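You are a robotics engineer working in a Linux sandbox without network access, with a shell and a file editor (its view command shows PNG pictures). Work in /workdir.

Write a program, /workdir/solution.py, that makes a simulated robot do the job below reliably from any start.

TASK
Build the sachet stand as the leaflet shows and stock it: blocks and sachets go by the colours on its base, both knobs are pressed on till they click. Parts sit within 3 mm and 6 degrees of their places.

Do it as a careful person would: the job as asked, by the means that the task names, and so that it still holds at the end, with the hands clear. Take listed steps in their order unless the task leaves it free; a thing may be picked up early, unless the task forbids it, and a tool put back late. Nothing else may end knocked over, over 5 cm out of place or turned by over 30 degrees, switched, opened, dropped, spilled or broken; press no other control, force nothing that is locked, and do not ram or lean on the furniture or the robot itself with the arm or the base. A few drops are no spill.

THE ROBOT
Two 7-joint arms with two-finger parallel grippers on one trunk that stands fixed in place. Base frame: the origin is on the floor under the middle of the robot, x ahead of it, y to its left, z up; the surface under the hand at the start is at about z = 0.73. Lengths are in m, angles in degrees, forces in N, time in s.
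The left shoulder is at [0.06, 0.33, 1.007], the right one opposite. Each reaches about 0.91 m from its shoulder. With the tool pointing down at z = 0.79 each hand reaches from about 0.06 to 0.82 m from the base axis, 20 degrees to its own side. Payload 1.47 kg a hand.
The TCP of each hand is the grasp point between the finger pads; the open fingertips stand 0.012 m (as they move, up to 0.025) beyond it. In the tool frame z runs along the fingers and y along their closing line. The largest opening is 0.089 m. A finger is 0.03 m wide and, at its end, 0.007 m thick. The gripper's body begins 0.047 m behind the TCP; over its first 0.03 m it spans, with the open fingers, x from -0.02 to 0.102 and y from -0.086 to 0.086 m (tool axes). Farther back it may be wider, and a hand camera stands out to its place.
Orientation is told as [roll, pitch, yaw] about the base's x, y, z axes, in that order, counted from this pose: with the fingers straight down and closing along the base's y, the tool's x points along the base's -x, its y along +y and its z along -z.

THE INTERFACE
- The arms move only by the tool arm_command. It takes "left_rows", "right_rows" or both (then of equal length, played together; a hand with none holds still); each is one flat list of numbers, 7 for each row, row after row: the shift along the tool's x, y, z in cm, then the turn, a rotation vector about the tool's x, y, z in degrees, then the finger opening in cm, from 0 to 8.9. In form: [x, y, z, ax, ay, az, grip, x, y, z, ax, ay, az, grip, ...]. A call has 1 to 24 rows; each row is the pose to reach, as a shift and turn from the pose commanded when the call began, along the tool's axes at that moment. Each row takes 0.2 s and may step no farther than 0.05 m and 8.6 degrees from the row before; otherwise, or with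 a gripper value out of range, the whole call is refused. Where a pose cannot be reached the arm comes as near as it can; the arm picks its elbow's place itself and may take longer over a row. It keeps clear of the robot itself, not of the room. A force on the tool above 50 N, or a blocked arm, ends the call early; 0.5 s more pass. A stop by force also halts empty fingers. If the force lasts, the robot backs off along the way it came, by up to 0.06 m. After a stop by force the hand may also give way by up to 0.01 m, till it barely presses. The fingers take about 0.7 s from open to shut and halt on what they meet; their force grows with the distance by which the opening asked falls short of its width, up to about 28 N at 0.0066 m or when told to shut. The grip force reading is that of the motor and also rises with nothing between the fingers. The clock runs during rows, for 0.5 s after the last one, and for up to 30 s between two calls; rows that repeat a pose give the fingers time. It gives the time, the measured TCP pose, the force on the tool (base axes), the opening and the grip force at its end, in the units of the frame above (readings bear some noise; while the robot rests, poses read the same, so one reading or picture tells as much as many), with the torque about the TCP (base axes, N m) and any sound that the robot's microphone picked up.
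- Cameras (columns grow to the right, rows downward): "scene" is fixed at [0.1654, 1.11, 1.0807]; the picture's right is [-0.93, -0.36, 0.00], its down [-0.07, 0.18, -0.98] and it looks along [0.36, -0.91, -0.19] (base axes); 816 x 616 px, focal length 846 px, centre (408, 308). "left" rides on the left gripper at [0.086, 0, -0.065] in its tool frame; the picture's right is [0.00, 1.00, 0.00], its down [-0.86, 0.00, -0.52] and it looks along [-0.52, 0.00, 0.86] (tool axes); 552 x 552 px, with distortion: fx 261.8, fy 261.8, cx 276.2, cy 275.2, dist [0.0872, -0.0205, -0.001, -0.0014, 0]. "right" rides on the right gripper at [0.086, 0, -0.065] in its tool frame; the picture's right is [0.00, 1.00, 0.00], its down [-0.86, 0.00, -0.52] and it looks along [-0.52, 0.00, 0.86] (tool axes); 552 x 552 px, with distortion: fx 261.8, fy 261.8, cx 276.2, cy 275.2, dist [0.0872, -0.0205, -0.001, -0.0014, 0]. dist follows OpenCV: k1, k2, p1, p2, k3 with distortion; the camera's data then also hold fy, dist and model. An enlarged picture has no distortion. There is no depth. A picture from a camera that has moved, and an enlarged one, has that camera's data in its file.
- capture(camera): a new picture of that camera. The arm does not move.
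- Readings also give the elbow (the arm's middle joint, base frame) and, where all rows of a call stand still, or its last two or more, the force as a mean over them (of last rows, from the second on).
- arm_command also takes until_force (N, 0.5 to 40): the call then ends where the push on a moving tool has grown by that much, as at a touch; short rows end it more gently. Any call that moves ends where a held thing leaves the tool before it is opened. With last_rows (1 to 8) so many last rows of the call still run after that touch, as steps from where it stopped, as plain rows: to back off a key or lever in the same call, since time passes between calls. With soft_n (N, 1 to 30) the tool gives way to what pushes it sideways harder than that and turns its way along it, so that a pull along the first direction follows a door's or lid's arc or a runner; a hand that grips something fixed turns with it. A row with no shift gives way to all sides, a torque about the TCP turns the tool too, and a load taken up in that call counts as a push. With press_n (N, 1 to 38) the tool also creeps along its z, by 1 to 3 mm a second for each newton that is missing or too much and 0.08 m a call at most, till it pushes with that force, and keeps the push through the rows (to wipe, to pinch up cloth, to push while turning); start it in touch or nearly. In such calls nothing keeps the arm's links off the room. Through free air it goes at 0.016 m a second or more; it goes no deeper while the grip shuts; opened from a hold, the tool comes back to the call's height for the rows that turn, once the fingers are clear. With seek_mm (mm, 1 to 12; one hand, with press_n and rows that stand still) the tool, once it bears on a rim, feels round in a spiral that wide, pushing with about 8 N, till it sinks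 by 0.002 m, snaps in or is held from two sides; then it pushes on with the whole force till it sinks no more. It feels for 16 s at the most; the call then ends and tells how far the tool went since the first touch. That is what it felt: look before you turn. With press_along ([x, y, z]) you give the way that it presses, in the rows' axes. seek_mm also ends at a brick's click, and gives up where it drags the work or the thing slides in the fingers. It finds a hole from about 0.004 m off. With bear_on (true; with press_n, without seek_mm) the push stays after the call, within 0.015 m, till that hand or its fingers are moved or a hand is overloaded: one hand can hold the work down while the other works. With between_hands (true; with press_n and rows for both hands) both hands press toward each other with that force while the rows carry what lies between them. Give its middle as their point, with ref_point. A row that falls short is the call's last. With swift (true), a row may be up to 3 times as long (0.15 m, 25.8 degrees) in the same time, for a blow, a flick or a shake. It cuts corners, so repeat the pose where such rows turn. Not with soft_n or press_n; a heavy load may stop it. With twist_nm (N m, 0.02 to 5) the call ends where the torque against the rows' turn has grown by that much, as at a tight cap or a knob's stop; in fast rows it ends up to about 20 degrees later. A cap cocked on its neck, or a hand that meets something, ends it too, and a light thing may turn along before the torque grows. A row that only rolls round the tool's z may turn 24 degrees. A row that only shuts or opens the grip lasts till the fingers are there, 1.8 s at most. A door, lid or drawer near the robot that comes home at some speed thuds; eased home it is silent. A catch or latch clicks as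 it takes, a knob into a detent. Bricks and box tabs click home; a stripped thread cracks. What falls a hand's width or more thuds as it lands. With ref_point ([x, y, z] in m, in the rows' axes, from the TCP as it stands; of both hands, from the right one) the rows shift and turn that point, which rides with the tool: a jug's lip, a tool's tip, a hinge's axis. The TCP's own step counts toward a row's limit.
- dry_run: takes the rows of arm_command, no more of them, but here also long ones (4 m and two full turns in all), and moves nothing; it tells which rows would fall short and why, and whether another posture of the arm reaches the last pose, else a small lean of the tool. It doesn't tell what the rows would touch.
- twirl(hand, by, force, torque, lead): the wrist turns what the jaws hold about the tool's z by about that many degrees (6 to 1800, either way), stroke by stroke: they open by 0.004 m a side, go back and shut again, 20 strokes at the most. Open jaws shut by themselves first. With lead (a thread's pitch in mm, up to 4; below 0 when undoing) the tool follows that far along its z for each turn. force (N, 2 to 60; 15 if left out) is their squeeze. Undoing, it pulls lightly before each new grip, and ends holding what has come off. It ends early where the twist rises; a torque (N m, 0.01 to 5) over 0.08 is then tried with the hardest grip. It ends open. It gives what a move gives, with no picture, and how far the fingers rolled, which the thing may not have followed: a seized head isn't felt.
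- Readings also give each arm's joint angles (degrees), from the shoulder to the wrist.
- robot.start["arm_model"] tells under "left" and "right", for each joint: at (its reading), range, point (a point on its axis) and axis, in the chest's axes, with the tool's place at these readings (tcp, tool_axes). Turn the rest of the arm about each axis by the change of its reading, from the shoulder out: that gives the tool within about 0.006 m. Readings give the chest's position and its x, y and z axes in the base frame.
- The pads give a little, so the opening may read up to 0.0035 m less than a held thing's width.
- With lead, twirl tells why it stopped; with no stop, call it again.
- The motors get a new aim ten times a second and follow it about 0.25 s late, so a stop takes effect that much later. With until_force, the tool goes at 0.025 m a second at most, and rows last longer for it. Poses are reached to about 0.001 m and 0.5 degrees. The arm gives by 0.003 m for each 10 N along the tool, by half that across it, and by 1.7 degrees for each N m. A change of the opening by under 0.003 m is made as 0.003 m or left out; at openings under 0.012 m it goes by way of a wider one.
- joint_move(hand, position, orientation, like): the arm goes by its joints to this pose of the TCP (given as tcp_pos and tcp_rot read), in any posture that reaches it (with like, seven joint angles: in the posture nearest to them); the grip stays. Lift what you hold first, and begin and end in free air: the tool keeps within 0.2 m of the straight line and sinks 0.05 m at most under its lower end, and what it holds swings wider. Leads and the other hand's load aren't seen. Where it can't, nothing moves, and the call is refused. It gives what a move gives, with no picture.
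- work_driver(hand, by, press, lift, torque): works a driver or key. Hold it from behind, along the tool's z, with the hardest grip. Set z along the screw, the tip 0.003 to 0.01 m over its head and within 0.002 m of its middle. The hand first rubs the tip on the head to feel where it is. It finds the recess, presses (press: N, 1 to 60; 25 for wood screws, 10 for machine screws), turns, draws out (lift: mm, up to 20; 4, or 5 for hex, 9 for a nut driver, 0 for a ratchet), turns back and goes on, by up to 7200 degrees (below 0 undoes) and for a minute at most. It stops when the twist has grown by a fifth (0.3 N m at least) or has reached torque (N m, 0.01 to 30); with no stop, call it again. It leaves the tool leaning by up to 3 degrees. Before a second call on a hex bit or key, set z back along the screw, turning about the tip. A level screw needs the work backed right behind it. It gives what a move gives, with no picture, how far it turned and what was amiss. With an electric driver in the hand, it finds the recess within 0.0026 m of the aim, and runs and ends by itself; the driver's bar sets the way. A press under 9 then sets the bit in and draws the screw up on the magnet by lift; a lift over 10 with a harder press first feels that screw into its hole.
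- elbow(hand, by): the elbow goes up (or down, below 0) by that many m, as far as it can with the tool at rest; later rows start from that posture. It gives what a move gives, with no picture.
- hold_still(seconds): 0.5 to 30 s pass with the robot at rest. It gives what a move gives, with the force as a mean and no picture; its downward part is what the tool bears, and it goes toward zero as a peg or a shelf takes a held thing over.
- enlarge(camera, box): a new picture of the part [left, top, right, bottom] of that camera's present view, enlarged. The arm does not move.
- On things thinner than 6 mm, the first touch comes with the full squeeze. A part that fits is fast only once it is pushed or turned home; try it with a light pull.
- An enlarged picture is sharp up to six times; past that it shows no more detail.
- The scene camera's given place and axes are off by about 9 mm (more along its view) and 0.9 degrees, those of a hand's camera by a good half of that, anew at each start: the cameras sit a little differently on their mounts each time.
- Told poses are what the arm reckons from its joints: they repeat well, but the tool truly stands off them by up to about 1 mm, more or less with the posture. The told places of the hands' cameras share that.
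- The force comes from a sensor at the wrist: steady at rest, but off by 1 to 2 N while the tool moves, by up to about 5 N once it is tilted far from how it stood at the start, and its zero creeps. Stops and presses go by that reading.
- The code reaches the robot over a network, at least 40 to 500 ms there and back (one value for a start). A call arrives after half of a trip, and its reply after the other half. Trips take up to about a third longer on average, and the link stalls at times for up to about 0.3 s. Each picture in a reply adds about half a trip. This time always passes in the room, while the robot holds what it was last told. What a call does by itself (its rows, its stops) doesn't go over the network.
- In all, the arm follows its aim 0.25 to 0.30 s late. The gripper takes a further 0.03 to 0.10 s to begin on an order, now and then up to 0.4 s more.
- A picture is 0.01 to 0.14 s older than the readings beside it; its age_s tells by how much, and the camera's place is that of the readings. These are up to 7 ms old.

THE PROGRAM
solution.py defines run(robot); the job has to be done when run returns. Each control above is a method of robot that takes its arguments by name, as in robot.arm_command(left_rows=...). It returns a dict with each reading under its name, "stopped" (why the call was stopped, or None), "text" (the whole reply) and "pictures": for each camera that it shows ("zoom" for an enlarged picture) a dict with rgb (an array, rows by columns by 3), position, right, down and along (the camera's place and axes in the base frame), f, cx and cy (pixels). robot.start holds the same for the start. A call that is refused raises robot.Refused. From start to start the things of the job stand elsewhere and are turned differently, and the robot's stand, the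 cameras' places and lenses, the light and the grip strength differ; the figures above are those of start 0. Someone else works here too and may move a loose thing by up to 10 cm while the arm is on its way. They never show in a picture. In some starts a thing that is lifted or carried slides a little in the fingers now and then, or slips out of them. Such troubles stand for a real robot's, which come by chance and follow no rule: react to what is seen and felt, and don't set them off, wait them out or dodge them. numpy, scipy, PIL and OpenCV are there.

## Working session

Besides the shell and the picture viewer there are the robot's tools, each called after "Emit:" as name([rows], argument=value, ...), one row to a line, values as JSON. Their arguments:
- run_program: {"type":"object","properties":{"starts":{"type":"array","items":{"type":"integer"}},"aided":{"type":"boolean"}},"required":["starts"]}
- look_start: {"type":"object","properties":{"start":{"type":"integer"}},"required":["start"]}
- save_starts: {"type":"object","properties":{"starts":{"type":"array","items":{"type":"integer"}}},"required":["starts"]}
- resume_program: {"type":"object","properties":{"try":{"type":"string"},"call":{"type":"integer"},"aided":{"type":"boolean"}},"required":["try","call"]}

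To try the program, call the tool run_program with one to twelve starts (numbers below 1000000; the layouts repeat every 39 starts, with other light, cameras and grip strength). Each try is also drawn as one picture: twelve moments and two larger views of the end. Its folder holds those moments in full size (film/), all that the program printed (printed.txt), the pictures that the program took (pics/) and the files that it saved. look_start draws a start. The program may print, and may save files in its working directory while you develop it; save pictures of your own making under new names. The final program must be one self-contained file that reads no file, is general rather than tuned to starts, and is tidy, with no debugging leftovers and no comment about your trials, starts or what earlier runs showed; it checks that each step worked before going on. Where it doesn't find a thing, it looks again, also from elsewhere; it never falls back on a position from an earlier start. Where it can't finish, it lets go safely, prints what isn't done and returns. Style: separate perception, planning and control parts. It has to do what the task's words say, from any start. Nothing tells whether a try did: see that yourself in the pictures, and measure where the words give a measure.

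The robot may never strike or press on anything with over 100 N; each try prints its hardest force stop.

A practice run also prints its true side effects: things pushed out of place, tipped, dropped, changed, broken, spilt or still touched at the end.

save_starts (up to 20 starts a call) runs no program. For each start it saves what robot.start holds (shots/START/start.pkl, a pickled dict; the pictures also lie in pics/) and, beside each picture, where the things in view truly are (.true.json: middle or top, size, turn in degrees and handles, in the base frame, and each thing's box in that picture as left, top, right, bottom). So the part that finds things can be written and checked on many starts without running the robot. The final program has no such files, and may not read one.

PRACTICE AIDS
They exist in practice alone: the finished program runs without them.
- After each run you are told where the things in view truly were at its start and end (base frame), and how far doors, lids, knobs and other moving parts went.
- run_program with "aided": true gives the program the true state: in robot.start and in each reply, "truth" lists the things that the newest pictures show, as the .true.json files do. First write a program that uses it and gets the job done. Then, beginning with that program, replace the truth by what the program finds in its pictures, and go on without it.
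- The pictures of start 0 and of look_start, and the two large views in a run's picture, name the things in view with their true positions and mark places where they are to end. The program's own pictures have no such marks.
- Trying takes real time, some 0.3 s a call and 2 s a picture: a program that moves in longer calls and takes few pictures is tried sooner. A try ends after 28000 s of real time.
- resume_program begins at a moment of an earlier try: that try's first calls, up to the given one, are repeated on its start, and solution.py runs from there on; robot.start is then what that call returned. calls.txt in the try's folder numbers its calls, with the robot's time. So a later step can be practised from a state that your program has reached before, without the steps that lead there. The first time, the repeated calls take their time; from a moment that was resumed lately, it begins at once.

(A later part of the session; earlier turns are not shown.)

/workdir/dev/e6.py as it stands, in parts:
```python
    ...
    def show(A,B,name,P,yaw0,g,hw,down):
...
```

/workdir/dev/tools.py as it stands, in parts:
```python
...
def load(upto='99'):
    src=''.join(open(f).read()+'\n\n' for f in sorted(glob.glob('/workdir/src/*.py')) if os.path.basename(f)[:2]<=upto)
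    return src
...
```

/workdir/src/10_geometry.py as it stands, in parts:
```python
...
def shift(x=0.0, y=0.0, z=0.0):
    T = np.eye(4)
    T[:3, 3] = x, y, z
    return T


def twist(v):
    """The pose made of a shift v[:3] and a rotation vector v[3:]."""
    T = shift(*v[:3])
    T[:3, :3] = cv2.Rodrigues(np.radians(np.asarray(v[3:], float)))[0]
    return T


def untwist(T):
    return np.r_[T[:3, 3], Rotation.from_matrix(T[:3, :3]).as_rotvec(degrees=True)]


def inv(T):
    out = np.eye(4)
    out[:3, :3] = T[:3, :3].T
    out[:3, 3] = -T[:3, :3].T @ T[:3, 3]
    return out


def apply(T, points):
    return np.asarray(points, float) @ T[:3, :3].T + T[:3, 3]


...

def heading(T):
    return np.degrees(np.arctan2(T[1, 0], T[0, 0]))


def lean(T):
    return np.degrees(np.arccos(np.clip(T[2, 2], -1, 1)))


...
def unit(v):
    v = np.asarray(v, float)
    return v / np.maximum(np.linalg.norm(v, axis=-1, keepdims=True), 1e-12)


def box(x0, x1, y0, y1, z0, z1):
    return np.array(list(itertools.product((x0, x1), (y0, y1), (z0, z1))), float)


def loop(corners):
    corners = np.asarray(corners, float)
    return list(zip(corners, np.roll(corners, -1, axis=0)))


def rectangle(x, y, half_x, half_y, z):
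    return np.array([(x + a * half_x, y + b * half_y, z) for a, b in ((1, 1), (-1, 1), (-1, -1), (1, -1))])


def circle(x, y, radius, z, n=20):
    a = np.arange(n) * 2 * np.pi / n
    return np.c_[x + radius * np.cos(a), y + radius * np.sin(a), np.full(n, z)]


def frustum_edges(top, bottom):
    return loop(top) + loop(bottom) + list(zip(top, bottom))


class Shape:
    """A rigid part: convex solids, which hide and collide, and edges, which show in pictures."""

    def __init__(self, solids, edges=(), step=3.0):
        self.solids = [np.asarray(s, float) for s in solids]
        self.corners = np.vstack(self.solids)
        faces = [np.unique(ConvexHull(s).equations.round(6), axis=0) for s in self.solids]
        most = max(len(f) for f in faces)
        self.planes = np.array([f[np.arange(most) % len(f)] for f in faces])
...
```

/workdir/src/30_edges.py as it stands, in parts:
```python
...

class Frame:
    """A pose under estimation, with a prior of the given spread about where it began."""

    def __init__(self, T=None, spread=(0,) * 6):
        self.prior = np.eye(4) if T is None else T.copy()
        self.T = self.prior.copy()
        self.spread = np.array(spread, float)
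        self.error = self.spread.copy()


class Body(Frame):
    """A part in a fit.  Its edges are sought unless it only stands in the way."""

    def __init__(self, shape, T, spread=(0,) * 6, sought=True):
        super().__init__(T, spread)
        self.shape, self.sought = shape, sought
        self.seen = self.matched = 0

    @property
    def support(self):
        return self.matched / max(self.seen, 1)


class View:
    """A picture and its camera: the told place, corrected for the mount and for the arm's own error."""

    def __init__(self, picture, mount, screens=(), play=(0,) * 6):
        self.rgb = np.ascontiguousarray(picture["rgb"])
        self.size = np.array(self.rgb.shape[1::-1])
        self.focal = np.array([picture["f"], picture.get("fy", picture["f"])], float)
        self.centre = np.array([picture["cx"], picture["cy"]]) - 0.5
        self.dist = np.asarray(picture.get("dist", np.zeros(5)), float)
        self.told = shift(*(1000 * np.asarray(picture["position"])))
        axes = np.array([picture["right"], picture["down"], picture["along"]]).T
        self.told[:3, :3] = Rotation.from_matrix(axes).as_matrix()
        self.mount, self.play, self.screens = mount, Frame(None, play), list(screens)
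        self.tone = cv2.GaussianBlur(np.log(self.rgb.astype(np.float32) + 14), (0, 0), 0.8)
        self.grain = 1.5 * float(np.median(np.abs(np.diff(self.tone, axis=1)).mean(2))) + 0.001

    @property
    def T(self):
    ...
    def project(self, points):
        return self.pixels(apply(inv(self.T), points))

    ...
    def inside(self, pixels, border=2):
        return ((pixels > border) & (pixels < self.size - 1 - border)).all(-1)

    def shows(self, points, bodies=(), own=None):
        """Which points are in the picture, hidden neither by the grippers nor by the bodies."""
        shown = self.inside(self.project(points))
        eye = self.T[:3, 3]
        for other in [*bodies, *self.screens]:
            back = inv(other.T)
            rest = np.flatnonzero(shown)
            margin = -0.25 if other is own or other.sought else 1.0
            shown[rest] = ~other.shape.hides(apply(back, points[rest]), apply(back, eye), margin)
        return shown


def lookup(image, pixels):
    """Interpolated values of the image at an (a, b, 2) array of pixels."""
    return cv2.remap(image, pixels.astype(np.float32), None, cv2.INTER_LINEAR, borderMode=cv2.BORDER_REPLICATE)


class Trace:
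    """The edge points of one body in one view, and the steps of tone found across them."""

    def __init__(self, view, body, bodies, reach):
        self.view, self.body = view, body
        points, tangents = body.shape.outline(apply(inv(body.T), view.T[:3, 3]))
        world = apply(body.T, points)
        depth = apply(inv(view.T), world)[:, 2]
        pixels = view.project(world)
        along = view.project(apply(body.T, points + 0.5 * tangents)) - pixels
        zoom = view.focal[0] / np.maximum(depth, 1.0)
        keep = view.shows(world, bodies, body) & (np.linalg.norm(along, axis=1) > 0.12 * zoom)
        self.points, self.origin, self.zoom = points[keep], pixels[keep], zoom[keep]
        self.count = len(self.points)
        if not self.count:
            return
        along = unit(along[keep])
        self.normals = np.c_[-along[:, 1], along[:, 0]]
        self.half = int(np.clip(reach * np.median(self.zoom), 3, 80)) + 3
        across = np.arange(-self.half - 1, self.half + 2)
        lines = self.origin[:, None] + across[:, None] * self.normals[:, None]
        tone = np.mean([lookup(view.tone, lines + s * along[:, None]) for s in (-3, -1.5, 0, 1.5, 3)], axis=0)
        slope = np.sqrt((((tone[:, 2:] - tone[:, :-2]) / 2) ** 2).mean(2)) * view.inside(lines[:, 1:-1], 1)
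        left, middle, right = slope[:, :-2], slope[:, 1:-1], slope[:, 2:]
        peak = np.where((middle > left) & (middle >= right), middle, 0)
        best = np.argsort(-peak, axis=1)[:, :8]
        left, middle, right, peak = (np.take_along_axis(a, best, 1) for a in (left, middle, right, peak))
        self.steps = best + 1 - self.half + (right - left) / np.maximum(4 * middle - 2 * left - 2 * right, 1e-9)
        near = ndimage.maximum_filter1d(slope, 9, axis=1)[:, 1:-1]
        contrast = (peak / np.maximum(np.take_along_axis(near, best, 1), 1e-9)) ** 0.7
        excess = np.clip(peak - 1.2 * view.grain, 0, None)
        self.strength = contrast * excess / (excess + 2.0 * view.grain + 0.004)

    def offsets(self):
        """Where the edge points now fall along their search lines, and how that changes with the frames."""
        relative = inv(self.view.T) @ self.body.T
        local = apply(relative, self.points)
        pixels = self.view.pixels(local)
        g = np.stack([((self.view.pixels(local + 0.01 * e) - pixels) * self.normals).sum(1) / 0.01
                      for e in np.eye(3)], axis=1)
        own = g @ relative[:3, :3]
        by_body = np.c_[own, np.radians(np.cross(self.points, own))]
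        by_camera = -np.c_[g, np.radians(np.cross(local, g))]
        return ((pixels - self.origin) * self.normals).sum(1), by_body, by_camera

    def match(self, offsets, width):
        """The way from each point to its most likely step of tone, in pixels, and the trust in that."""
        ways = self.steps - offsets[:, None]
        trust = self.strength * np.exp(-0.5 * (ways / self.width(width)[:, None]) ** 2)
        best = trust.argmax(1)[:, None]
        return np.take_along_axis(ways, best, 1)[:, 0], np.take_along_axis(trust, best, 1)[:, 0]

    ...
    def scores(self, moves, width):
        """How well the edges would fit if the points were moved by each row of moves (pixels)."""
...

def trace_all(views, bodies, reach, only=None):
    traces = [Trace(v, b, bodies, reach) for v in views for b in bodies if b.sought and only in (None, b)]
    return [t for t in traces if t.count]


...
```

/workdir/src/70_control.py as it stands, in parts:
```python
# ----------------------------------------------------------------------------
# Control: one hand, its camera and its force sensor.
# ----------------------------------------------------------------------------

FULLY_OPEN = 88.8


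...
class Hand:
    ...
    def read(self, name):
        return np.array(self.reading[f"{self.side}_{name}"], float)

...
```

View /workdir/tmp/m.png

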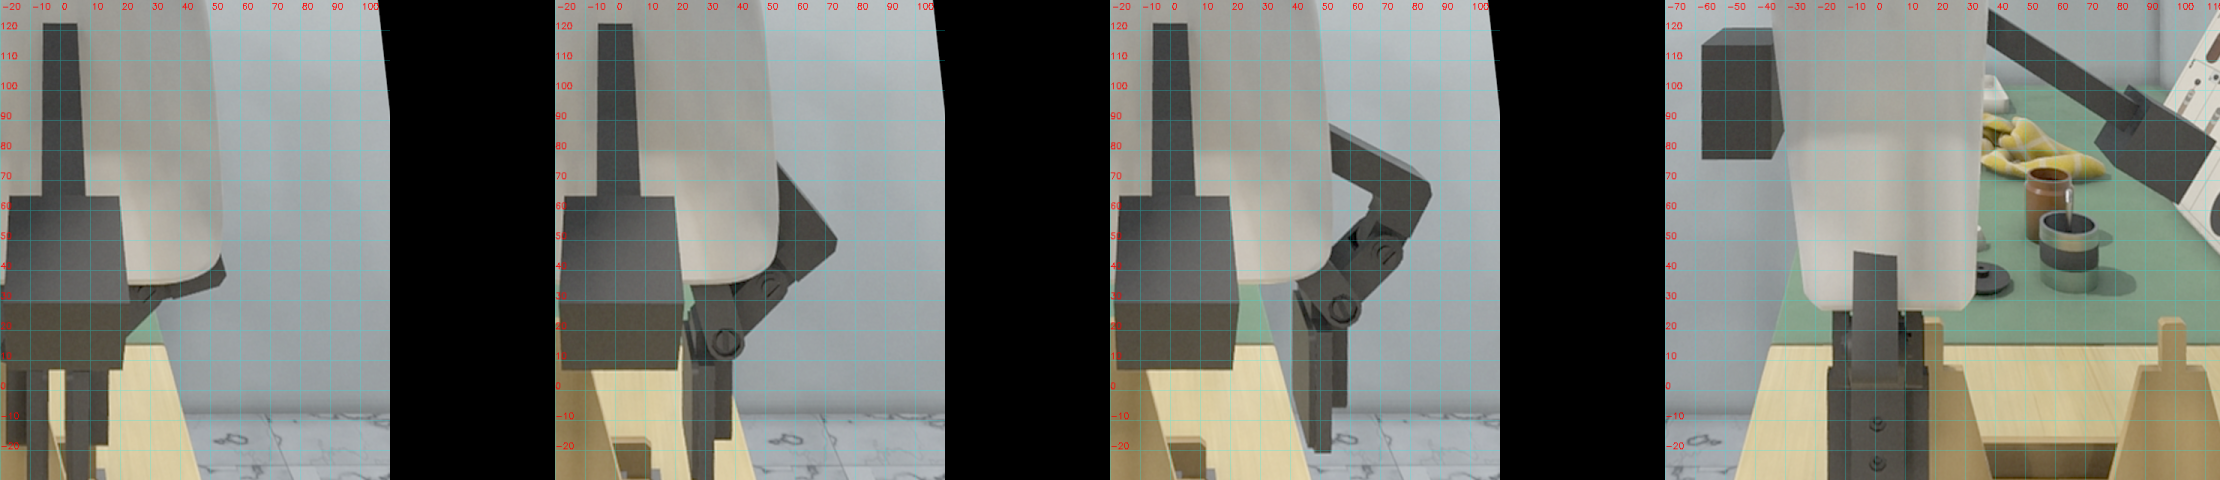

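```bash
cd /workdir; cat > src/00_head.py <<'E'
"""Build the sachet stand as its leaflet shows, and stock it."""

import functools
import itertools

import cv2
import numpy as np
from scipy import fft, ndimage
from scipy.spatial import ConvexHull
from scipy.spatial.transform import Rotation
E
python3 - <<'E'
s=open('src/10_geometry.py').read()
i=s.index('class Shape:')
s=s[:i]+'''def sample(edges, step):
    """Evenly spaced points on the edges, and the edges' directions there."""
    points, tangents = [np.zeros((0, 3))], [np.zeros((0, 3))]
    for a, b in edges:
        n = max(1, int(round(np.linalg.norm(b - a) / step)))
        points.append(a + (np.arange(n)[:, None] + 0.5) / n * (b - a))
        tangents.append(np.tile(unit(b - a), (n, 1)))
    return np.vstack(points), np.vstack(tangents)


def creases(hull):
    for k, (corners, beside) in enumerate(zip(hull.simplices, hull.neighbors)):
        for j in range(3):
            if beside[j] > k and hull.equations[k, :3] @ hull.equations[beside[j], :3] < 0.9999:
                yield hull.points[corners[j - 1]], hull.points[corners[j - 2]]


class Shape:
    """A rigid part: convex solids, which hide and collide, and edges, which show in pictures."""

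    def __init__(self, solids, edges=(), step=3.0):
        hulls = [ConvexHull(np.asarray(s, float)) for s in solids]
        faces = [np.unique(h.equations.round(6), axis=0) for h in hulls]
        most = max(len(f) for f in faces)
        self.planes = np.array([f[np.arange(most) % len(f)] for f in faces])
        self.corners = np.vstack([h.points[h.vertices] for h in hulls])
        self.low, self.high = self.corners.min(0), self.corners.max(0)
        self.middle, self.radius = (self.low + self.high) / 2, np.linalg.norm(self.high - self.low) / 2
        self.wire = np.vstack([self.corners, sample([e for h in hulls for e in creases(h)], 5.0)[0]])
        self.points, self.tangents = sample(edges, step)

    def outline(self, eye):
        """Edge points and their directions as seen from eye (all in the part's frame)."""
        return self.points, self.tangents

    def heights(self, points):
        return (points @ self.planes[..., :3].reshape(-1, 3).T).reshape(-1, *self.planes.shape[:2]) + self.planes[..., 3]

    def distance(self, points):
        """How far points lie outside the part (at least); negative inside."""
        return self.heights(points).max(2).min(1)

    def nearest(self, points, limit):
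        """The least of these distances, or limit if that is less."""
        near = ((points > self.low - limit) & (points < self.high + limit)).all(1)
        return min(limit, self.distance(points[near]).min()) if near.any() else limit

    def hides(self, points, eye, margin):
        """Which points the part, grown by margin, hides from eye."""
        off_line = np.linalg.norm(np.cross(unit(points - eye), self.middle - eye), axis=1)
        hidden = off_line < self.radius + 2 * abs(margin)
        a = self.heights(points[hidden]) - margin
        slope = self.heights(eye[None]) - margin - a
        t = -a / np.where(np.abs(slope) < 1e-9, 1e-9, slope)
        enter = np.where(slope <= -1e-9, t, 0.0).max(2).clip(0, None)
        leave = np.where(slope > -1e-9, t, 1.0).min(2).clip(None, 1)
        hidden[hidden] = (leave > enter).any(1)
        return hidden


class Turned(Shape):
    """A cylinder with a bevelled top; where its sides show depends on the eye."""

    def __init__(self, radius, shoulder, crown, height):
        rings = [(radius, 0), (radius, shoulder), (crown, height)]
        super().__init__([np.vstack([circle(0, 0, r, z, 16) for r, z in rings])],
                         loop(circle(0, 0, radius, 0, 48)) + loop(circle(0, 0, crown, height, 48)))
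        self.girth, self.levels = radius, np.linspace(1, shoulder - 1, 12)

    def outline(self, eye):
        towards = np.arctan2(eye[1], eye[0])
        aside = np.arccos(self.girth / max(np.hypot(*eye[:2]), self.girth))
        sides = [(self.girth * np.cos(a), self.girth * np.sin(a), z)
                 for a in (towards - aside, towards + aside) for z in self.levels]
        return np.vstack([self.points, sides]), np.vstack([self.tangents, np.tile(UP, (len(sides), 1))])
'''
s=s.replace('''# ----------------------------------------------------------------------------

def pose(''','''# ----------------------------------------------------------------------------

UP = np.array([0.0, 0.0, 1.0])


def pose(''')
s=s.replace('''def heading(T):''','''def raised(T, height):
    return shift(z=height) @ T


def heading(T):''')
open('src/10_geometry.py','w').write(s)
E
cat > src/20_kit.py <<'E'
# ----------------------------------------------------------------------------
# The kit and the gripper.  Each part's frame lies in the middle of its foot, x along it, z up.
# ----------------------------------------------------------------------------

TABLE = 730.0
FULLY_OPEN = 88.8
CAMERA = pose((86, 0, -65), yaw=90, roll=-31.13)

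# Colours as logarithms of red and of blue against green.
TINTS = {"red": (1.05, 0.0), "green": (-0.6, -0.55), "blue": (-0.4, 0.55),
         "walnut": (0.33, -0.17), "oak": (0.2, -0.5), "grey": (-0.02, 0.08)}
COLOURS = ("red", "green", "blue")


def slab(half_x, half_y, height, openings=(), step=3.0):
    """A cuboid with rectangular openings (x, y, half_x, half_y) in its top."""
    edges = frustum_edges(rectangle(0, 0, half_x, half_y, height), rectangle(0, 0, half_x, half_y, 0))
    edges += [edge for opening in openings for edge in loop(rectangle(*opening, height))]
    return Shape([box(-half_x, half_x, -half_y, half_y, 0, height)], edges, step)


def plate(thickness, half_outline, pieces, step=2.5):
    """A symmetric upright plate, from the right half of its outline and convex pieces that fill it."""
    def face(corners, side):
        return np.array([(x, side * thickness / 2, z) for x, z in corners], float)

    outline = mirrored(half_outline)
    return Shape([np.vstack([face(p, 1), face(p, -1)]) for p in pieces],
                 frustum_edges(face(outline, 1), face(outline, -1)), step)


def mirrored(half):
    return [*half, *((-x, z) for x, z in half[::-1])]


def both_sides(piece):
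    return [piece, [(-x, z) for x, z in piece]]


def sachet_shape():
    def sheet(half_x, z0, z1):
        return np.array([(half_x, 0, z0), (half_x, 0, z1), (-half_x, 0, z1), (-half_x, 0, z0)])

    pillow = np.vstack([sheet(32.5, 0, 82), box(-18, 18, -3.2, 3.2, 18, 64)])
    return Shape([pillow], loop(sheet(32.5, 0, 82)), 2.0)


def board_shape():
    half = [(28.4, 0), (30, 2.5), (30, 10), (55, 10), (55, 58.5), (53.5, 60), (47, 60), (45.5, 57),
            (45.5, 30), (38.5, 30), (38.5, 57), (18, 135), (7, 135), (7, 159.5), (5.3, 162)]
    return plate(6, half, [mirrored([*half[:2], (30, 20)]), mirrored([(55, 10), (55, 30)]),
                           mirrored([(38.5, 10), *half[10:12]]), mirrored([(7, 100), *half[13:]]),
                           *both_sides([*half[3:8], (45.5, 10)])])


def rail_shape():
    half = [(99.8, 0), (101.5, 2.5), (101.5, 20), (108.5, 20), (108.5, 2.5), (110.2, 0), (125, 0), (125, 36), (121, 40)]
    return plate(6, half, [mirrored([*half[:2], (101.5, 40)]), mirrored([(125, 20), *half[7:]]),
                           *both_sides([*half[4:8], (108.5, 36)])])


def sign_shape():
    half = [(43.5, 0), (45, 3), (45, 43), (41, 47)]
    return plate(4, half, [mirrored(half)], 2.0)


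class Kind:
    """A sort of part.

    grips:  for each axis that the fingers may close along, how far aside and how deep they may bite
    entry:  how far above its seat the part first meets the stand
    play:   how closely it has to be lined up there, along and across
    """

    def __init__(self, name, shape, tint=None, grips=(), entry=0.0, play=(0.5, 0.5), turns=(0, 180)):
        self.name, self.shape, self.tint = name, shape, tint
        self.grips, self.entry, self.play, self.turns = grips, entry, np.array(play), turns


POCKETS = (-66, 0, 66)
POCKET_FLOOR = 11.0
ALONG, ACROSS = (1.0, 0.0, 0.0), (0.0, 1.0, 0.0)

BASE = Kind("base", slab(125, 56, 16, [(x, 0, 26.75, 37.75) for x in POCKETS]
                         + [(x, 0, 3.4, 30.4) for x in (-105, 105)]), "walnut")
PLATE_RACK = Kind("rack of boards", slab(132.3, 72, 15, step=4), "grey")
SACHET_RACK = Kind("rack of sachets", slab(102.5, 37, 30, [(34.2 * (k - 2.5), 0, 7.5, 34) for k in range(6)]), "grey")
BLOCK = Kind("block", slab(37, 26, 36, [(0, y, 34, 7.4) for y in (-13.5, 13.5)], 2.0),
             grips=[(ACROSS, (0, 10, 20), (14, 20, 26)), (ALONG, (0, 10), (14, 20, 26))], entry=5, play=(0.4, 0.4))
SACHET = Kind("sachet", sachet_shape(), grips=[(ACROSS, (0, 12, 24), (18, 26))], entry=32, play=(0.7, 1.2))
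BOARD = Kind("end board", board_shape(), "oak", [(ACROSS, (0, 12, 24, 36), (30, 40, 52))], 10, (0.8, 0.25))
RAIL = Kind("side rail", rail_shape(), "oak", [(ACROSS, (0, 16, 33), (10, 15, 22))], 50, (0.6, 0.6))
BAR = Kind("top bar", slab(125, 15, 12, [(0, 0, 45.5, 2.45), (-105, 0, 3.55, 7.7), (105, 0, 3.55, 7.7)], 2.0), "oak",
           [(ACROSS, (0, 16, 32), (10.5, 8.5))], 27, (0.25, 0.7))
KNOB = Kind("knob", Turned(13, 17, 11, 21), "walnut",
            [((np.cos(a), np.sin(a), 0.0), (0, 4), (13, 16, 19)) for a in np.radians(range(0, 180, 30))],
            15, (0.7, 0.7), range(0, 360, 30))
SIGN = Kind("sign", sign_shape(), "grey", [(ACROSS, (0, 12, 24), (18, 26))], 7, (0.8, 0.25))

PLATE_SLOTS = [(SIGN, shift(0, -57, 5)), (BOARD, shift(-68, -19, 5)), (BOARD, shift(68, -19, 5)),
               (RAIL, shift(0, 19, 5)), (RAIL, shift(0, 57, 5))]
SACHET_SLOTS = [pose((34.2 * (k - 2.5), 0, 4), 90) for k in range(6)]


def fingertip(opening):
    """How far the fingertips stand beyond the TCP."""
    return np.sqrt(55 ** 2 - (opening / 2 - 8) ** 2) - 30


@functools.lru_cache(maxsize=None)
def gripper_shape(opening, pads=True, camera=True):
    h, t = opening / 2, fingertip(opening)
    elbow_y, elbow_z = np.interp(opening, (0, 50, 89), (53, 72, 86)), np.interp(opening, (0, 50, 89), (-42, -54, -70))
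    link = [(h + 3, t - 46), (h + 14, t - 37), (h + 18, t - 43), (elbow_y, elbow_z + 4), (50, -85), (30, -50)]
    solids = [box(-32, 32, -52, 52, -130, -44), box(-48, 48, -50, 50, -290, -130), box(-62, -30, -20, 20, -122, -78)]
    for side in (1, -1):
        solids.append(np.array([(x, side * y, z) for y, z in link for x in (-13, 13)]))
        solids.append(box(-8.5, 8.5, side * (h + 7), side * (h + 13), t - 40, t - 10))
        if pads:
            solids.append(box(-15.3, 15.3, side * h, side * (h + 7), t - 45, t))
    if camera:
        solids.append(np.vstack([box(68, 106, -17, 17, -92, -47), box(30, 35, -8, 8, -130, -115)]))
    return Shape(solids)
E
python3 - <<'E'
s=open('/workdir/src/30_edges.py').read()
a=s.index('class Frame:'); b=s.index('class View:')
s=s[:a]+'''class Frame:
    """A pose within its parent.  A fit may move it from its prior by about its spread."""

    def __init__(self, T=None, parent=None, spread=FIXED):
        self.T, self.parent = np.eye(4) if T is None else T.copy(), parent
        self.loosen(spread)

    def loosen(self, spread):
        self.prior, self.spread = self.T.copy(), np.array(spread, float)
        self.error = self.spread.copy()

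    @property
    def world(self):
        return self.T if self.parent is None else self.parent.world @ self.T

    @property
    def chain(self):
        return [self] + ([] if self.parent is None else self.parent.chain)

    def attach(self, parent, world=None):
        world = self.world if world is None else world
        self.T, self.parent = world.copy() if parent is None else inv(parent.world) @ world, parent


class Body(Frame):
    """A shape at a pose.  A fit seeks its edges, unless it only stands in the way."""

    def __init__(self, shape, T, parent=None):
        super().__init__(T, parent)
        self.shape, self.sought = shape, False
        self.seen = self.matched = 0

    @property
    def support(self):
        return self.matched / max(self.seen, 1)

    @property
    def corners(self):
        return apply(self.world, self.shape.corners)

    @property
    def middle(self):
        return apply(self.world, self.shape.middle)


'''+s[b:]
s=s.replace('''# ----------------------------------------------------------------------------

class Frame''','''# ----------------------------------------------------------------------------

FIXED = (0,) * 6


class Frame''')
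s=s.replace("screens=(), play=(0,) * 6):","screens=(), play=FIXED):").replace("Frame(None, play)","Frame(spread=play)")
a=s.index('    def shows(self'); b=s.index('def lookup')
s=s[:a]+'''    def shows(self, points, bodies=()):
        """Which points are in the picture, hidden neither by the grippers nor by the bodies."""
        shown = self.inside(self.project(points))
        eye = self.T[:3, 3]
        for other in [*bodies, *self.screens]:
            back = inv(other.world)
            margin = -0.25 if other.sought else 1.0
            shown[shown] = ~other.shape.hides(apply(back, points[shown]), apply(back, eye), margin)
        return shown


'''+s[b:]
a=s.index('    def __init__(self, view, body, bodies, reach):'); b=s.index('        self.normals = np.c_')
s=s[:a]+'''    def __init__(self, view, body, points, tangents, reach):
        self.view, self.body = view, body
        relative = inv(view.T) @ body.world
        local = apply(relative, points)
        pixels = view.pixels(local)
        along = view.pixels(apply(relative, points + 0.5 * tangents)) - pixels
        zoom = view.focal[0] / np.maximum(local[:, 2], 1.0)
        keep = np.linalg.norm(along, axis=1) > 0.12 * zoom
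        self.points, self.origin, self.zoom = points[keep], pixels[keep], zoom[keep]
        self.count = len(self.points)
        if not self.count:
            return
        along = unit(along[keep])
'''+s[b:]
a=s.index('    def offsets(self):'); b=s.index('    def match(self')
s=s[:a]+'''    def offsets(self):
        """Where the edge points now fall along their search lines, and how that changes with each frame."""
        view, camera = self.view, self.view.T
        local = apply(inv(camera) @ self.body.world, self.points)
        pixels = view.pixels(local)
        g = np.stack([((view.pixels(local + 0.01 * e) - pixels) * self.normals).sum(1) / 0.01
                      for e in np.eye(3)], axis=1)
        slopes = dict.fromkeys((view.mount, view.play), -np.c_[g, np.radians(np.cross(local, g))])
        for frame in self.body.chain:
            back = inv(frame.world) @ camera
            own = g @ back[:3, :3].T
            slopes[frame] = np.c_[own, np.radians(np.cross(apply(back, local), own))]
        return ((pixels - self.origin) * self.normals).sum(1), slopes

'''+s[b:]
a=s.index('def trace_all')
s=s[:a]+'''def trace_all(views, bodies, reach, carrier=None):
    """The traces of the sought bodies, or only of those that move with carrier."""
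    sought = [b for b in bodies if b.sought and (carrier is None or carrier in b.chain)]
    traces = []
    for view in views if sought else ():
        outlines = [b.shape.outline(apply(inv(b.world), view.T[:3, 3])) for b in sought]
        shown = view.shows(np.vstack([apply(b.world, o[0]) for b, o in zip(sought, outlines)]), bodies)
        parts = np.split(shown, np.cumsum([len(o[0]) for o in outlines])[:-1])
        traces += [Trace(view, b, o[0][keep], o[1][keep], reach)
                   for b, o, keep in zip(sought, outlines, parts) if keep.any()]
    return [t for t in traces if t.count]


def hunt(views, bodies, frame, spans, rounds=3, draws=2500):
    """Search widely for the frame's pose, within spans (shifts and turns about its own axes)."""
    spans = np.array(spans, float)
    back = inv(frame.world)
    radius = max(np.linalg.norm(apply(back, b.corners), axis=1).mean() for b in bodies if frame in b.chain)
    size = max(spans[:3].max(), np.radians(spans[3:].max()) * radius)
    traces = trace_all(views, bodies, 1.6 * size, frame)
    if not traces:
        return
    slopes = [t.offsets()[1][frame] for t in traces]
    random = np.random.default_rng(0)
    leaders, scale = np.zeros((1, 6)), 1.0
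    for _ in range(rounds):
        tries = leaders[random.integers(len(leaders), size=draws)] + scale * spans * random.uniform(-1, 1, (draws, 6))
        tries = np.vstack([leaders, tries.clip(-spans, spans)])
        width = max(0.15 * scale * size, 0.25)
        score = sum(t.scores(tries @ s.T, width) for t, s in zip(traces, slopes))
        score = score * (1 - 0.01 * ((tries / np.maximum(spans, 1e-9)) ** 2).sum(1))
        leaders = tries[np.argsort(-score)[:draws // 150]]
        scale *= 0.35
    frame.T = frame.T @ twist(leaders[0])


def refine(views, bodies, widths=(0.8, 0.4, 0.2)):
    """Adjust all loose frames together, so that the bodies' edges lie on the pictures' steps of tone."""
    frames = [*(f for b in bodies if b.sought for f in b.chain), *(v.mount for v in views), *(v.play for v in views)]
    frames = [f for f in dict.fromkeys(frames) if f.spread.any()]
    columns = {f: 6 * k + np.arange(6) for k, f in enumerate(frames)}
    stiffness = np.concatenate([1 / np.maximum(f.spread, 1e-4) ** 2 for f in frames] + [np.zeros(0)])
    for width in widths:
        traces = trace_all(views, bodies, 3 * width)
        for _ in range(3 if frames else 0):
            H = np.diag(stiffness)
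            g = -stiffness * np.concatenate([untwist(inv(f.prior) @ f.T) for f in frames])
            for trace in traces:
                offsets, slopes = trace.offsets()
                ways, trust = trace.match(offsets, width)
                loose = [f for f in slopes if f in columns]
                if loose:
                    J, index = np.hstack([slopes[f] for f in loose]), np.concatenate([columns[f] for f in loose])
                    weighted = J.T * (trust / (2 * trace.width(width)) ** 2)
                    H[np.ix_(index, index)] += weighted @ J
                    g[index] += weighted @ ways
            covariance = np.linalg.inv(H)
            for frame in frames:
                frame.T = frame.T @ twist((covariance @ g)[columns[frame]])
                frame.error = np.sqrt(np.diag(covariance)[columns[frame]])
    for body in bodies:
        body.seen = body.matched = 0
    for trace in traces:
        trace.body.seen += trace.count
        trace.body.matched += int((trace.match(trace.offsets()[0], 0.3)[1] > 0.2).sum())


def prepare(bodies, spreads, sought=()):
    """Set up a fit: the frames in spreads are loose, and what rides on them or is in sought shows its edges."""
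    for frame in dict.fromkeys([*spreads, *(f for b in bodies for f in b.chain)]):
        frame.loosen(spreads.get(frame, FIXED))
    for body in bodies:
        body.sought = body in sought or any(f in spreads for f in body.chain)


def undo(frames):
    for frame in frames:
        frame.T = frame.prior.copy()
'''
open('/workdir/src/30_edges.py','w').write(s)
E
sed -i '/^FULLY_OPEN = 88.8$/,+2d' src/70_control.py
cat > dev/t8.py <<'E'
from tools import *
import collections
acc=collections.defaultdict(list)
for s in (1,2,5,8,10,13):
    log=pickle.load(open(f'runs/010_start{s}/log.pkl','rb'))
    th=json.load(open(f'shots/{s}/pics/000_scene.true.json'))['things']
    for e in log:
        if e['tag']!='survey': continue
        v=View(e['pic'],Frame())
        def add(n,P):
            px=v.project(np.array(P,float)[None]); 
            if v.inside(px,8).all():
                t=np.median(lookup(v.tone,px+np.mgrid[-1:2,-1:2].transpose(1,2,0)).reshape(-1,3),0); acc[n].append((t[0]-t[1],t[2]-t[1],t[1]))
        k=0
        for t in th:
            T=pose(np.array(t['centre'])*1000,t['yaw'])
            if 'block' in t['name']: add('block%d'%k,apply(T,(0,0,18)));k+=1
            if 'base' in t['name']:
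                add('base',apply(T,(0,47,8)));add('floor',apply(T,(0,25,3)))
                for x in POCKETS: add('dot%d'%x,apply(T,(x,0,3)))
                add('table',apply(T,(0,80,-8)))
            if 'bar' in t['name']: add('bar',apply(T,(75,0,6)))
            if 'sign' in t['name']: add('rack',apply(T,(90,5,-13)))
for n,a in acc.items(): a=np.array(a);print(n,len(a),np.median(a,0),a.min(0),a.max(0))
E
python3 dev/t8.py
```

```text
base 12 [ 0.18 -0.18  4.02] [ 0.03 -0.22  3.81] [ 0.24 -0.12  4.49]
floor 12 [ 0.2  -0.19  4.01] [ 0.15 -0.25  3.81] [ 0.27 -0.12  4.12]
dot-66 12 [-0.53 -0.51  4.51] [-0.64 -0.61  4.21] [-0.13 -0.35  4.68]
dot0 12 [ 0.92 -0.06  3.85] [ 0.5  -0.15  3.55] [1.07 0.03 4.23]
dot66 12 [-0.27  0.5   4.31] [-0.39 -0.06  4.02] [0.14 0.59 4.38]
table 12 [ 0.06 -0.27  4.74] [ 0.02 -0.37  3.59] [ 0.2  -0.21  4.95]
bar 12 [ 0.12 -0.28  4.77] [ 0.07 -0.38  4.57] [ 0.17 -0.21  4.97]
rack 9 [-0.04  0.05  4.08] [-0.09 -0.38  3.93] [0.11 0.07 4.52]
block0 8 [-0.71 -0.64  4.54] [-0.78 -0.68  4.09] [-0.62 -0.51  4.7 ]
block1 9 [ 0.89 -0.02  3.93] [ 0.18 -0.05  3.16] [1.31 0.05 4.52]
block2 8 [-0.42  0.56  4.24] [-0.51  0.49  3.96] [-0.3   0.64  4.44]
```

```bash
cd /workdir; python3 - <<'E'
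s=open('src/20_kit.py').read()
a=s.index('# Colours as log'); b=s.index('COLOURS =')
s=s[:a]+'''# Logarithms of red and of blue against green, and of the brightness against the table's.
TINTS = {"red": (0.95, -0.03, -0.5), "green": (-0.62, -0.57, -0.3), "blue": (-0.35, 0.53, -0.4),
         "walnut": (0.22, -0.18, -0.75), "oak": (0.13, -0.28, -0.1), "grey": (-0.04, 0.05, -0.7),
         "black": (-0.02, 0.04, -1.2), "paper": (-0.02, 0.0, 0.0)}
'''+s[b:]
s=s.replace('sign_shape(), "grey"','sign_shape(), "black"')
open('src/20_kit.py','w').write(s)
E
cat > src/40_finding.py <<'E'
# ----------------------------------------------------------------------------
# Perception, part 2: finding parts on the table, and telling their colours.
# ----------------------------------------------------------------------------

CELL = 2.0
GRID = np.stack(np.meshgrid(np.arange(260, 1020, CELL), np.arange(-560, 560, CELL), indexing="ij"), axis=-1)


class Thing(Body):
    """A part of the kit, where it is believed to be."""

    def __init__(self, kind, T, parent=None, colour=None):
        super().__init__(kind.shape, T, parent)
        self.kind, self.colour = kind, colour

    def __str__(self):
        return f"{self.colour} {self.kind.name}" if self.colour else self.kind.name


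def tint_of(tone, table=0.0):
    return np.stack([tone[..., 0] - tone[..., 1], tone[..., 2] - tone[..., 1], tone[..., 1] - table], axis=-1)


def likeness(tint, name):
    """How much the tints look like the named one, from 0 to 1."""
    leeway = (0.35, 0.3, 1.5) if name in COLOURS else (0.14, 0.14, 0.5)
    return np.exp(-0.5 * (((tint - TINTS[name]) / leeway) ** 2).sum(-1))


def colour_at(views, points, bodies):
    """The kit colour that most of the visible points show, or None."""
    votes = np.zeros(len(COLOURS))
    for view in views:
        shown = points[view.shows(points, bodies)]
        if len(shown):
            tint = tint_of(lookup(view.tone, view.project(shown)[None])[0])[:, :2]
            keys = np.array([TINTS[c][:2] for c in COLOURS])
            votes += ((unit(tint) @ unit(keys).T > 0.9) & (tint @ unit(keys).T > 0.35)).sum(0)
    return COLOURS[votes.argmax()] if votes.max() >= 5 and votes.max() > 0.7 * votes.sum() else None


class Layer:
    """A picture laid flat on one level above the table, with the directions of its edges."""

    def __init__(self, view, height):
        points = np.dstack([GRID, np.full(GRID.shape[:2], TABLE + height)])
        coarse = points[::4, ::4]
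        shown = view.shows(coarse.reshape(-1, 3)).reshape(coarse.shape[:2])
        self.shown = ndimage.binary_erosion(shown).repeat(4, 0).repeat(4, 1)
        tone = lookup(view.tone, view.project(points))
        wood = self.shown & (tone[..., 1] - tone[..., 2] > 0.15) & (tone[..., 0] > tone[..., 1] - 0.05)
        self.tint = tint_of(tone, np.median(tone[wood, 1]) if wood.any() else 4.7)
        slope = np.gradient(tone, axis=0) + 1j * np.gradient(tone, axis=1)
        doubled = (slope ** 2).mean(2)
        size = np.abs(doubled) + 1e-9
        self.edges = (doubled / size * np.sqrt(size) / (np.sqrt(size) + 0.04) * self.shown).astype(np.complex64)

    def fit(self, points, tangents, yaws):
        """For each cell, how well the edges fit there at the best of the yaws, and that yaw."""
        size = [fft.next_fast_len(n + 70) for n in self.edges.shape]
        spectrum = fft.fft2(ndimage.gaussian_filter(self.edges, 0.7), size)
        best, which = np.full(self.edges.shape, -1.0), np.zeros(self.edges.shape)
        for yaw in yaws:
            turn = np.exp(1j * np.radians(yaw))
            at, way = (points @ [1, 1j, 0]) * turn / CELL, (tangents @ [1, 1j, 0]) * turn
            template = np.zeros(size, np.complex64)
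            np.add.at(template, (np.rint(at.real).astype(int), np.rint(at.imag).astype(int)), -way ** 2 / len(at))
            score = fft.ifft2(spectrum * fft.fft2(template).conj()).real[:best.shape[0], :best.shape[1]]
            which[score > best] = yaw
            best = np.maximum(best, score)
        return best, which


def sightings(view, kind, rest, tints, count=3):
    """The likeliest poses of a part that lies on the table like rest, as (score, pose, tint)."""
    top = apply(rest, kind.shape.corners)[:, 2].max()
    points, tangents = kind.shape.outline(apply(inv(rest), 1e4 * UP))
    points, tangents = apply(rest, points), tangents @ rest[:3, :3].T
    level = (np.abs(tangents[:, 2]) < 0.2) & (points[:, 2] > top - 1)
    points, tangents = points[level], tangents[level]
    reach = np.linalg.norm(points[:, :2], axis=1).max()
    period = 180 if lean(rest) < 1 else 360
    yaws = [0] if kind is KNOB and lean(rest) < 1 else np.arange(0, period, np.degrees(5 / reach))
    layer = Layer(view, top)
    fit, yaw = layer.fit(points, tangents, yaws)
    found = []
    for tint in tints:
        paint = ndimage.gaussian_filter(likeness(layer.tint, tint), np.ptp(points[:, :2], axis=0).min() / CELL / 4)
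        score = fit * (0.15 + paint)
        for _ in range(count):
            cell = np.unravel_index(score.argmax(), score.shape)
            found.append((score[cell], pose((*GRID[cell], TABLE), yaw[cell]) @ rest, tint))
            score[np.linalg.norm(GRID - GRID[cell], axis=-1) < 15] = 0
    return found


def find_leaflet(views, base):
    """The room that the leaning leaflet behind the base takes up, or None if it does not show."""
    paper = np.zeros(GRID.shape[:2], bool)
    for view in views:
        layer = Layer(view, 0)
        paper |= layer.shown & (likeness(layer.tint, "paper") > 0.45) & (layer.tint[..., 2] > -0.12 - layer.tint[..., 1])
    paper &= GRID[..., 0] > base.T[0, 3] + 60
    labels, count = ndimage.label(ndimage.binary_opening(paper, np.ones((3, 3))))
    sizes = ndimage.sum(paper, labels, range(1, count + 1))
    patch = np.isin(labels, 1 + np.flatnonzero(sizes > 600)) & (np.abs(GRID[..., 1] - base.T[1, 3]) < 380)
    columns = np.flatnonzero(patch.any(0))
    if len(columns) < 30:
        return None
    x, y = GRID[patch.argmax(0)[columns], columns].T
    slopes = np.radians(np.arange(-25, 25.1, 1))
    ahead = x * np.cos(slopes)[:, None] + y * np.sin(slopes)[:, None]
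    foot = np.percentile(ahead, 8, axis=1)
    best = (np.abs(ahead - foot[:, None]) < 4).sum(1).argmax()
    T = pose((0, 0, TABLE), np.degrees(slopes[best])) @ shift(foot[best])
    side = apply(inv(T), np.c_[x, y, x])[:, 1]
    wedge = [(a, b, z) for a, z in ((0, 0), (0, 6), (165, 260), (260, 260), (260, 0)) for b in (side.min() - 15, side.max() + 15)]
    return Body(Shape([wedge]), T)
E
cat > dev/t8.py <<'E'
from tools import *
ims=[]
for s in (1,2,5,8,10,13):
    log=pickle.load(open(f'runs/010_start{s}/log.pkl','rb'))
    th=json.load(open(f'shots/{s}/pics/000_scene.true.json'))['things']
    vs=[View(e['pic'],Frame(),[Body(gripper_shape(88.8,camera=False),View(e['pic'],Frame()).told@inv(CAMERA))]) for e in log if e['tag']=='survey']
    print('---',s,[(t['name'][:9],t['centre'][:2],t['yaw']) for t in th if any(k in t['name'] for k in('base','bar','sign'))])
    for kind,tints in ((BASE,['walnut']),(BAR,['oak']),(PLATE_RACK,['grey']),(SACHET_RACK,['grey']),(BLOCK,COLOURS),(KNOB,['walnut'])):
        t=time.time(); f=sum((sightings(v,kind,np.eye(4),tints) for v in vs),[]); f.sort(key=lambda a:-a[0])
        print(kind.name[:14],round(time.time()-t,1),' '.join('%s%.2f(%d,%d|%d)'%(c[0] if kind is BLOCK else '',sc,T[0,3],T[1,3],heading(T)) for sc,T,c in f[:7 if kind in(BLOCK,KNOB) else 4]))
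        if kind is BASE: base=Thing(BASE,f[0][1])
    lf=find_leaflet(vs,base); print('leaflet',None if lf is None else (lf.T[:2,3],heading(lf.T),lf.shape.low[1],lf.shape.high[1]))
    if lf:
        for v in vs:
            im=v.rgb.copy()
            for p in v.project(apply(lf.T,lf.shape.wire)): cv2.circle(im,tuple(int(a) for a in p),1,(255,0,255),-1)
            ims.append(im[:220])
sheet(ims,4)
E
python3 dev/t8.py
```

```text
--- 1 [('stand bas', [0.668, -0.114], -91.0), ('top bar', [0.537, -0.077], 110.0), ('drinks si', [0.645, 0.084], 0.0)]
base 0.8 0.49(656,-116|88) 0.33(658,-110|88) 0.31(660,-94|88) 0.31(656,-132|88)
top bar 0.7 0.49(524,-78|109) 0.46(530,-70|109) 0.39(530,-92|111) 0.38(524,-54|109)
rack of boards 0.9 0.23(366,-198|89) 0.22(366,-182|89) 0.20(640,140|0) 0.20(366,-222|89)
rack of sachet 0.7 0.39(632,-386|179) 0.31(598,-386|179) 0.31(616,-386|179) 0.13(418,256|89)
block 0.5 g0.66(804,-206|83) b0.61(638,-296|12) r0.57(502,-264|44) g0.55(788,-206|83) b0.41(644,-310|12) b0.35(636,-280|12) g0.35(818,-212|76)
knob 0.2 0.52(816,32|0) 0.51(744,-128|0) 0.46(814,28|0) 0.43(746,-120|0) 0.36(702,-4|0) 0.35(544,510|0)
leaflet (array([868.11,  91.24]), np.float64(6.000000000000002), np.float64(-416.5351708216093), np.float64(75.34110248234003))
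--- 2 [('stand bas', [0.688, -0.098], -96.0), ('top bar', [0.498, -0.097], 90.0), ('drinks si', [0.645, 0.084], 0.0)]
base 0.7 0.44(684,-92|84) 0.43(688,-74|84) 0.37(686,-90|84) 0.31(690,-58|84)
top bar 0.7 0.49(504,-88|91) 0.48(492,-94|91) 0.42(504,-72|91) 0.41(510,-96|81)
rack of boards 0.8 0.25(374,-200|89) 0.24(374,-178|89) 0.21(374,-162|89) 0.19(386,220|89)
rack of sachet 0.6 0.37(644,-384|179) 0.33(610,-384|179) 0.31(678,-384|179) 0.11(416,270|81)
block 0.5 b0.69(634,-298|173) g0.67(750,-288|12) r0.59(502,-286|25) g0.44(744,-274|12) b0.39(634,-314|179) b0.36(634,-282|179) g0.36(756,-302|12)
knob 0.2 0.58(792,-8|0) 0.47(850,-238|0) 0.44(790,-6|0) 0.34(552,506|0) 0.32(740,16|0) 0.28(710,-32|0)
leaflet (array([910.62, -63.68]), np.float64(-4.0), np.float64(-327.0661774686888), np.float64(143.9966456936418))
--- 5 [('stand bas', [0.677, -0.032], -92.0), ('top bar', [0.576, -0.027], -88.0), ('drinks si', [0.695, 0.134], 0.0)]
base 0.8 0.51(676,-36|88) 0.39(684,-30|88) 0.35(676,-20|88) 0.31(658,-34|88)
top bar 0.7 0.50(580,-24|91) 0.47(574,-30|91) 0.46(612,-12|88) 0.44(612,-28|88)
rack of boards 0.9 0.37(696,190|0) 0.29(696,174|179) 0.27(426,-184|89) 0.26(424,144|89)
rack of sachet 0.6 0.24(668,-344|179) 0.23(632,-344|179) 0.22(652,-344|179) 0.15(592,144|84)
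block 0.4 b0.67(670,-244|6) g0.66(784,-228|102) r0.59(566,-238|64) g0.49(768,-230|102) b0.46(672,-260|6) b0.34(668,-228|6) g0.34(786,-244|102)
knob 0.2 0.54(866,-24|0) 0.49(892,-204|0) 0.49(878,-18|0) 0.33(864,-28|0) 0.30(852,-10|0) 0.29(650,-40|0)
leaflet None
--- 8 [('stand bas', [0.543, 0.088], -90.0), ('top bar', [0.446, 0.023], -91.0), ('drinks si', [0.545, 0.284], 0.0)]
base 0.7 0.42(538,86|90) 0.39(546,78|90) 0.29(546,62|90) 0.29(538,104|90)
top bar 0.7 0.32(440,20|88) 0.29(754,-8|88) 0.29(752,-24|88) 0.29(618,12|86)
rack of boards 0.8 0.32(544,336|0) 0.24(560,336|0) 0.22(544,304|0) 0.16(566,-156|0)
rack of sachet 0.6 0.38(548,-190|0) 0.38(530,-190|0) 0.37(584,-190|0) 0.25(538,-192|179)
block 0.5 b0.70(550,-92|173) b0.69(558,-94|173) g0.69(700,-112|115) g0.62(706,-114|115) b0.52(552,-76|173) g0.45(692,-120|115) b0.43(556,-110|173)
knob 0.2 0.45(684,82|0) 0.43(682,88|0) 0.41(662,2|0) 0.35(654,18|0) 0.32(584,202|0) 0.28(566,150|0)
leaflet (array([771.09, -13.46]), np.float64(-1.0), np.float64(-185.07986038469832), np.float64(323.0815505337162))
--- 10 [('stand bas', [0.67, 0.013], -109.0), ('top bar', [0.505, 0.023], -99.0), ('drinks si', [0.645, 0.184], 0.0)]
base 0.7 0.48(662,6|69) 0.41(670,22|71) 0.37(668,20|69) 0.29(664,8|71)
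top bar 0.7 0.49(498,18|79) 0.39(500,24|81) 0.38(500,34|79) 0.37(494,2|79)
rack of boards 0.8 0.41(644,234|177) 0.32(642,218|176) 0.26(660,234|177) 0.21(374,-180|89)
rack of sachet 0.7 0.38(642,-280|179) 0.35(608,-280|179) 0.32(676,-280|179) 0.20(732,198|87)
block 0.4 b0.67(756,-168|6) r0.63(548,-162|6) g0.62(856,-150|102) g0.51(840,-154|102) r0.39(542,-146|179) g0.37(872,-148|102) b0.34(758,-184|6)
knob 0.1 0.53(796,138|0) 0.51(834,-62|0) 0.38(804,156|0) 0.31(750,114|0) 0.30(826,-80|0) 0.30(702,54|0)
leaflet (array([907.13, -47.54]), np.float64(-3.0000000000000004), np.float64(-135.35338548266128), np.float64(227.2383391807161))
--- 13 [('stand bas', [0.703, 0.034], -92.0), ('top bar', [0.538, 0.061], -77.0), ('drinks si', [0.645, 0.234], 0.0)]
base 0.8 0.46(704,32|88) 0.45(702,30|88) 0.33(702,-34|88) 0.31(704,48|88)
top bar 0.8 0.30(538,60|102) 0.29(774,28|88) 0.29(464,-170|88) 0.28(778,30|88)
rack of boards 0.9 0.32(650,286|179) 0.25(666,286|0) 0.24(378,-198|89) 0.23(634,286|179)
rack of sachet 0.7 0.34(610,-238|179) 0.34(644,-238|0) 0.30(678,-238|0) 0.16(698,240|89)
block 0.5 b0.68(696,-150|173) g0.59(810,-110|76) g0.56(818,-110|76) r0.55(508,-142|89) r0.53(508,-142|89) b0.45(698,-152|173) b0.43(700,-124|173)
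knob 0.2 0.46(810,102|0) 0.39(804,98|0) 0.37(826,186|0) 0.30(892,-160|0) 0.29(756,146|0) 0.29(912,-156|0)
leaflet (array([883.52, -61.78]), np.float64(-4.0), np.float64(-154.1456506252365), np.float64(298.7795598492449))
```

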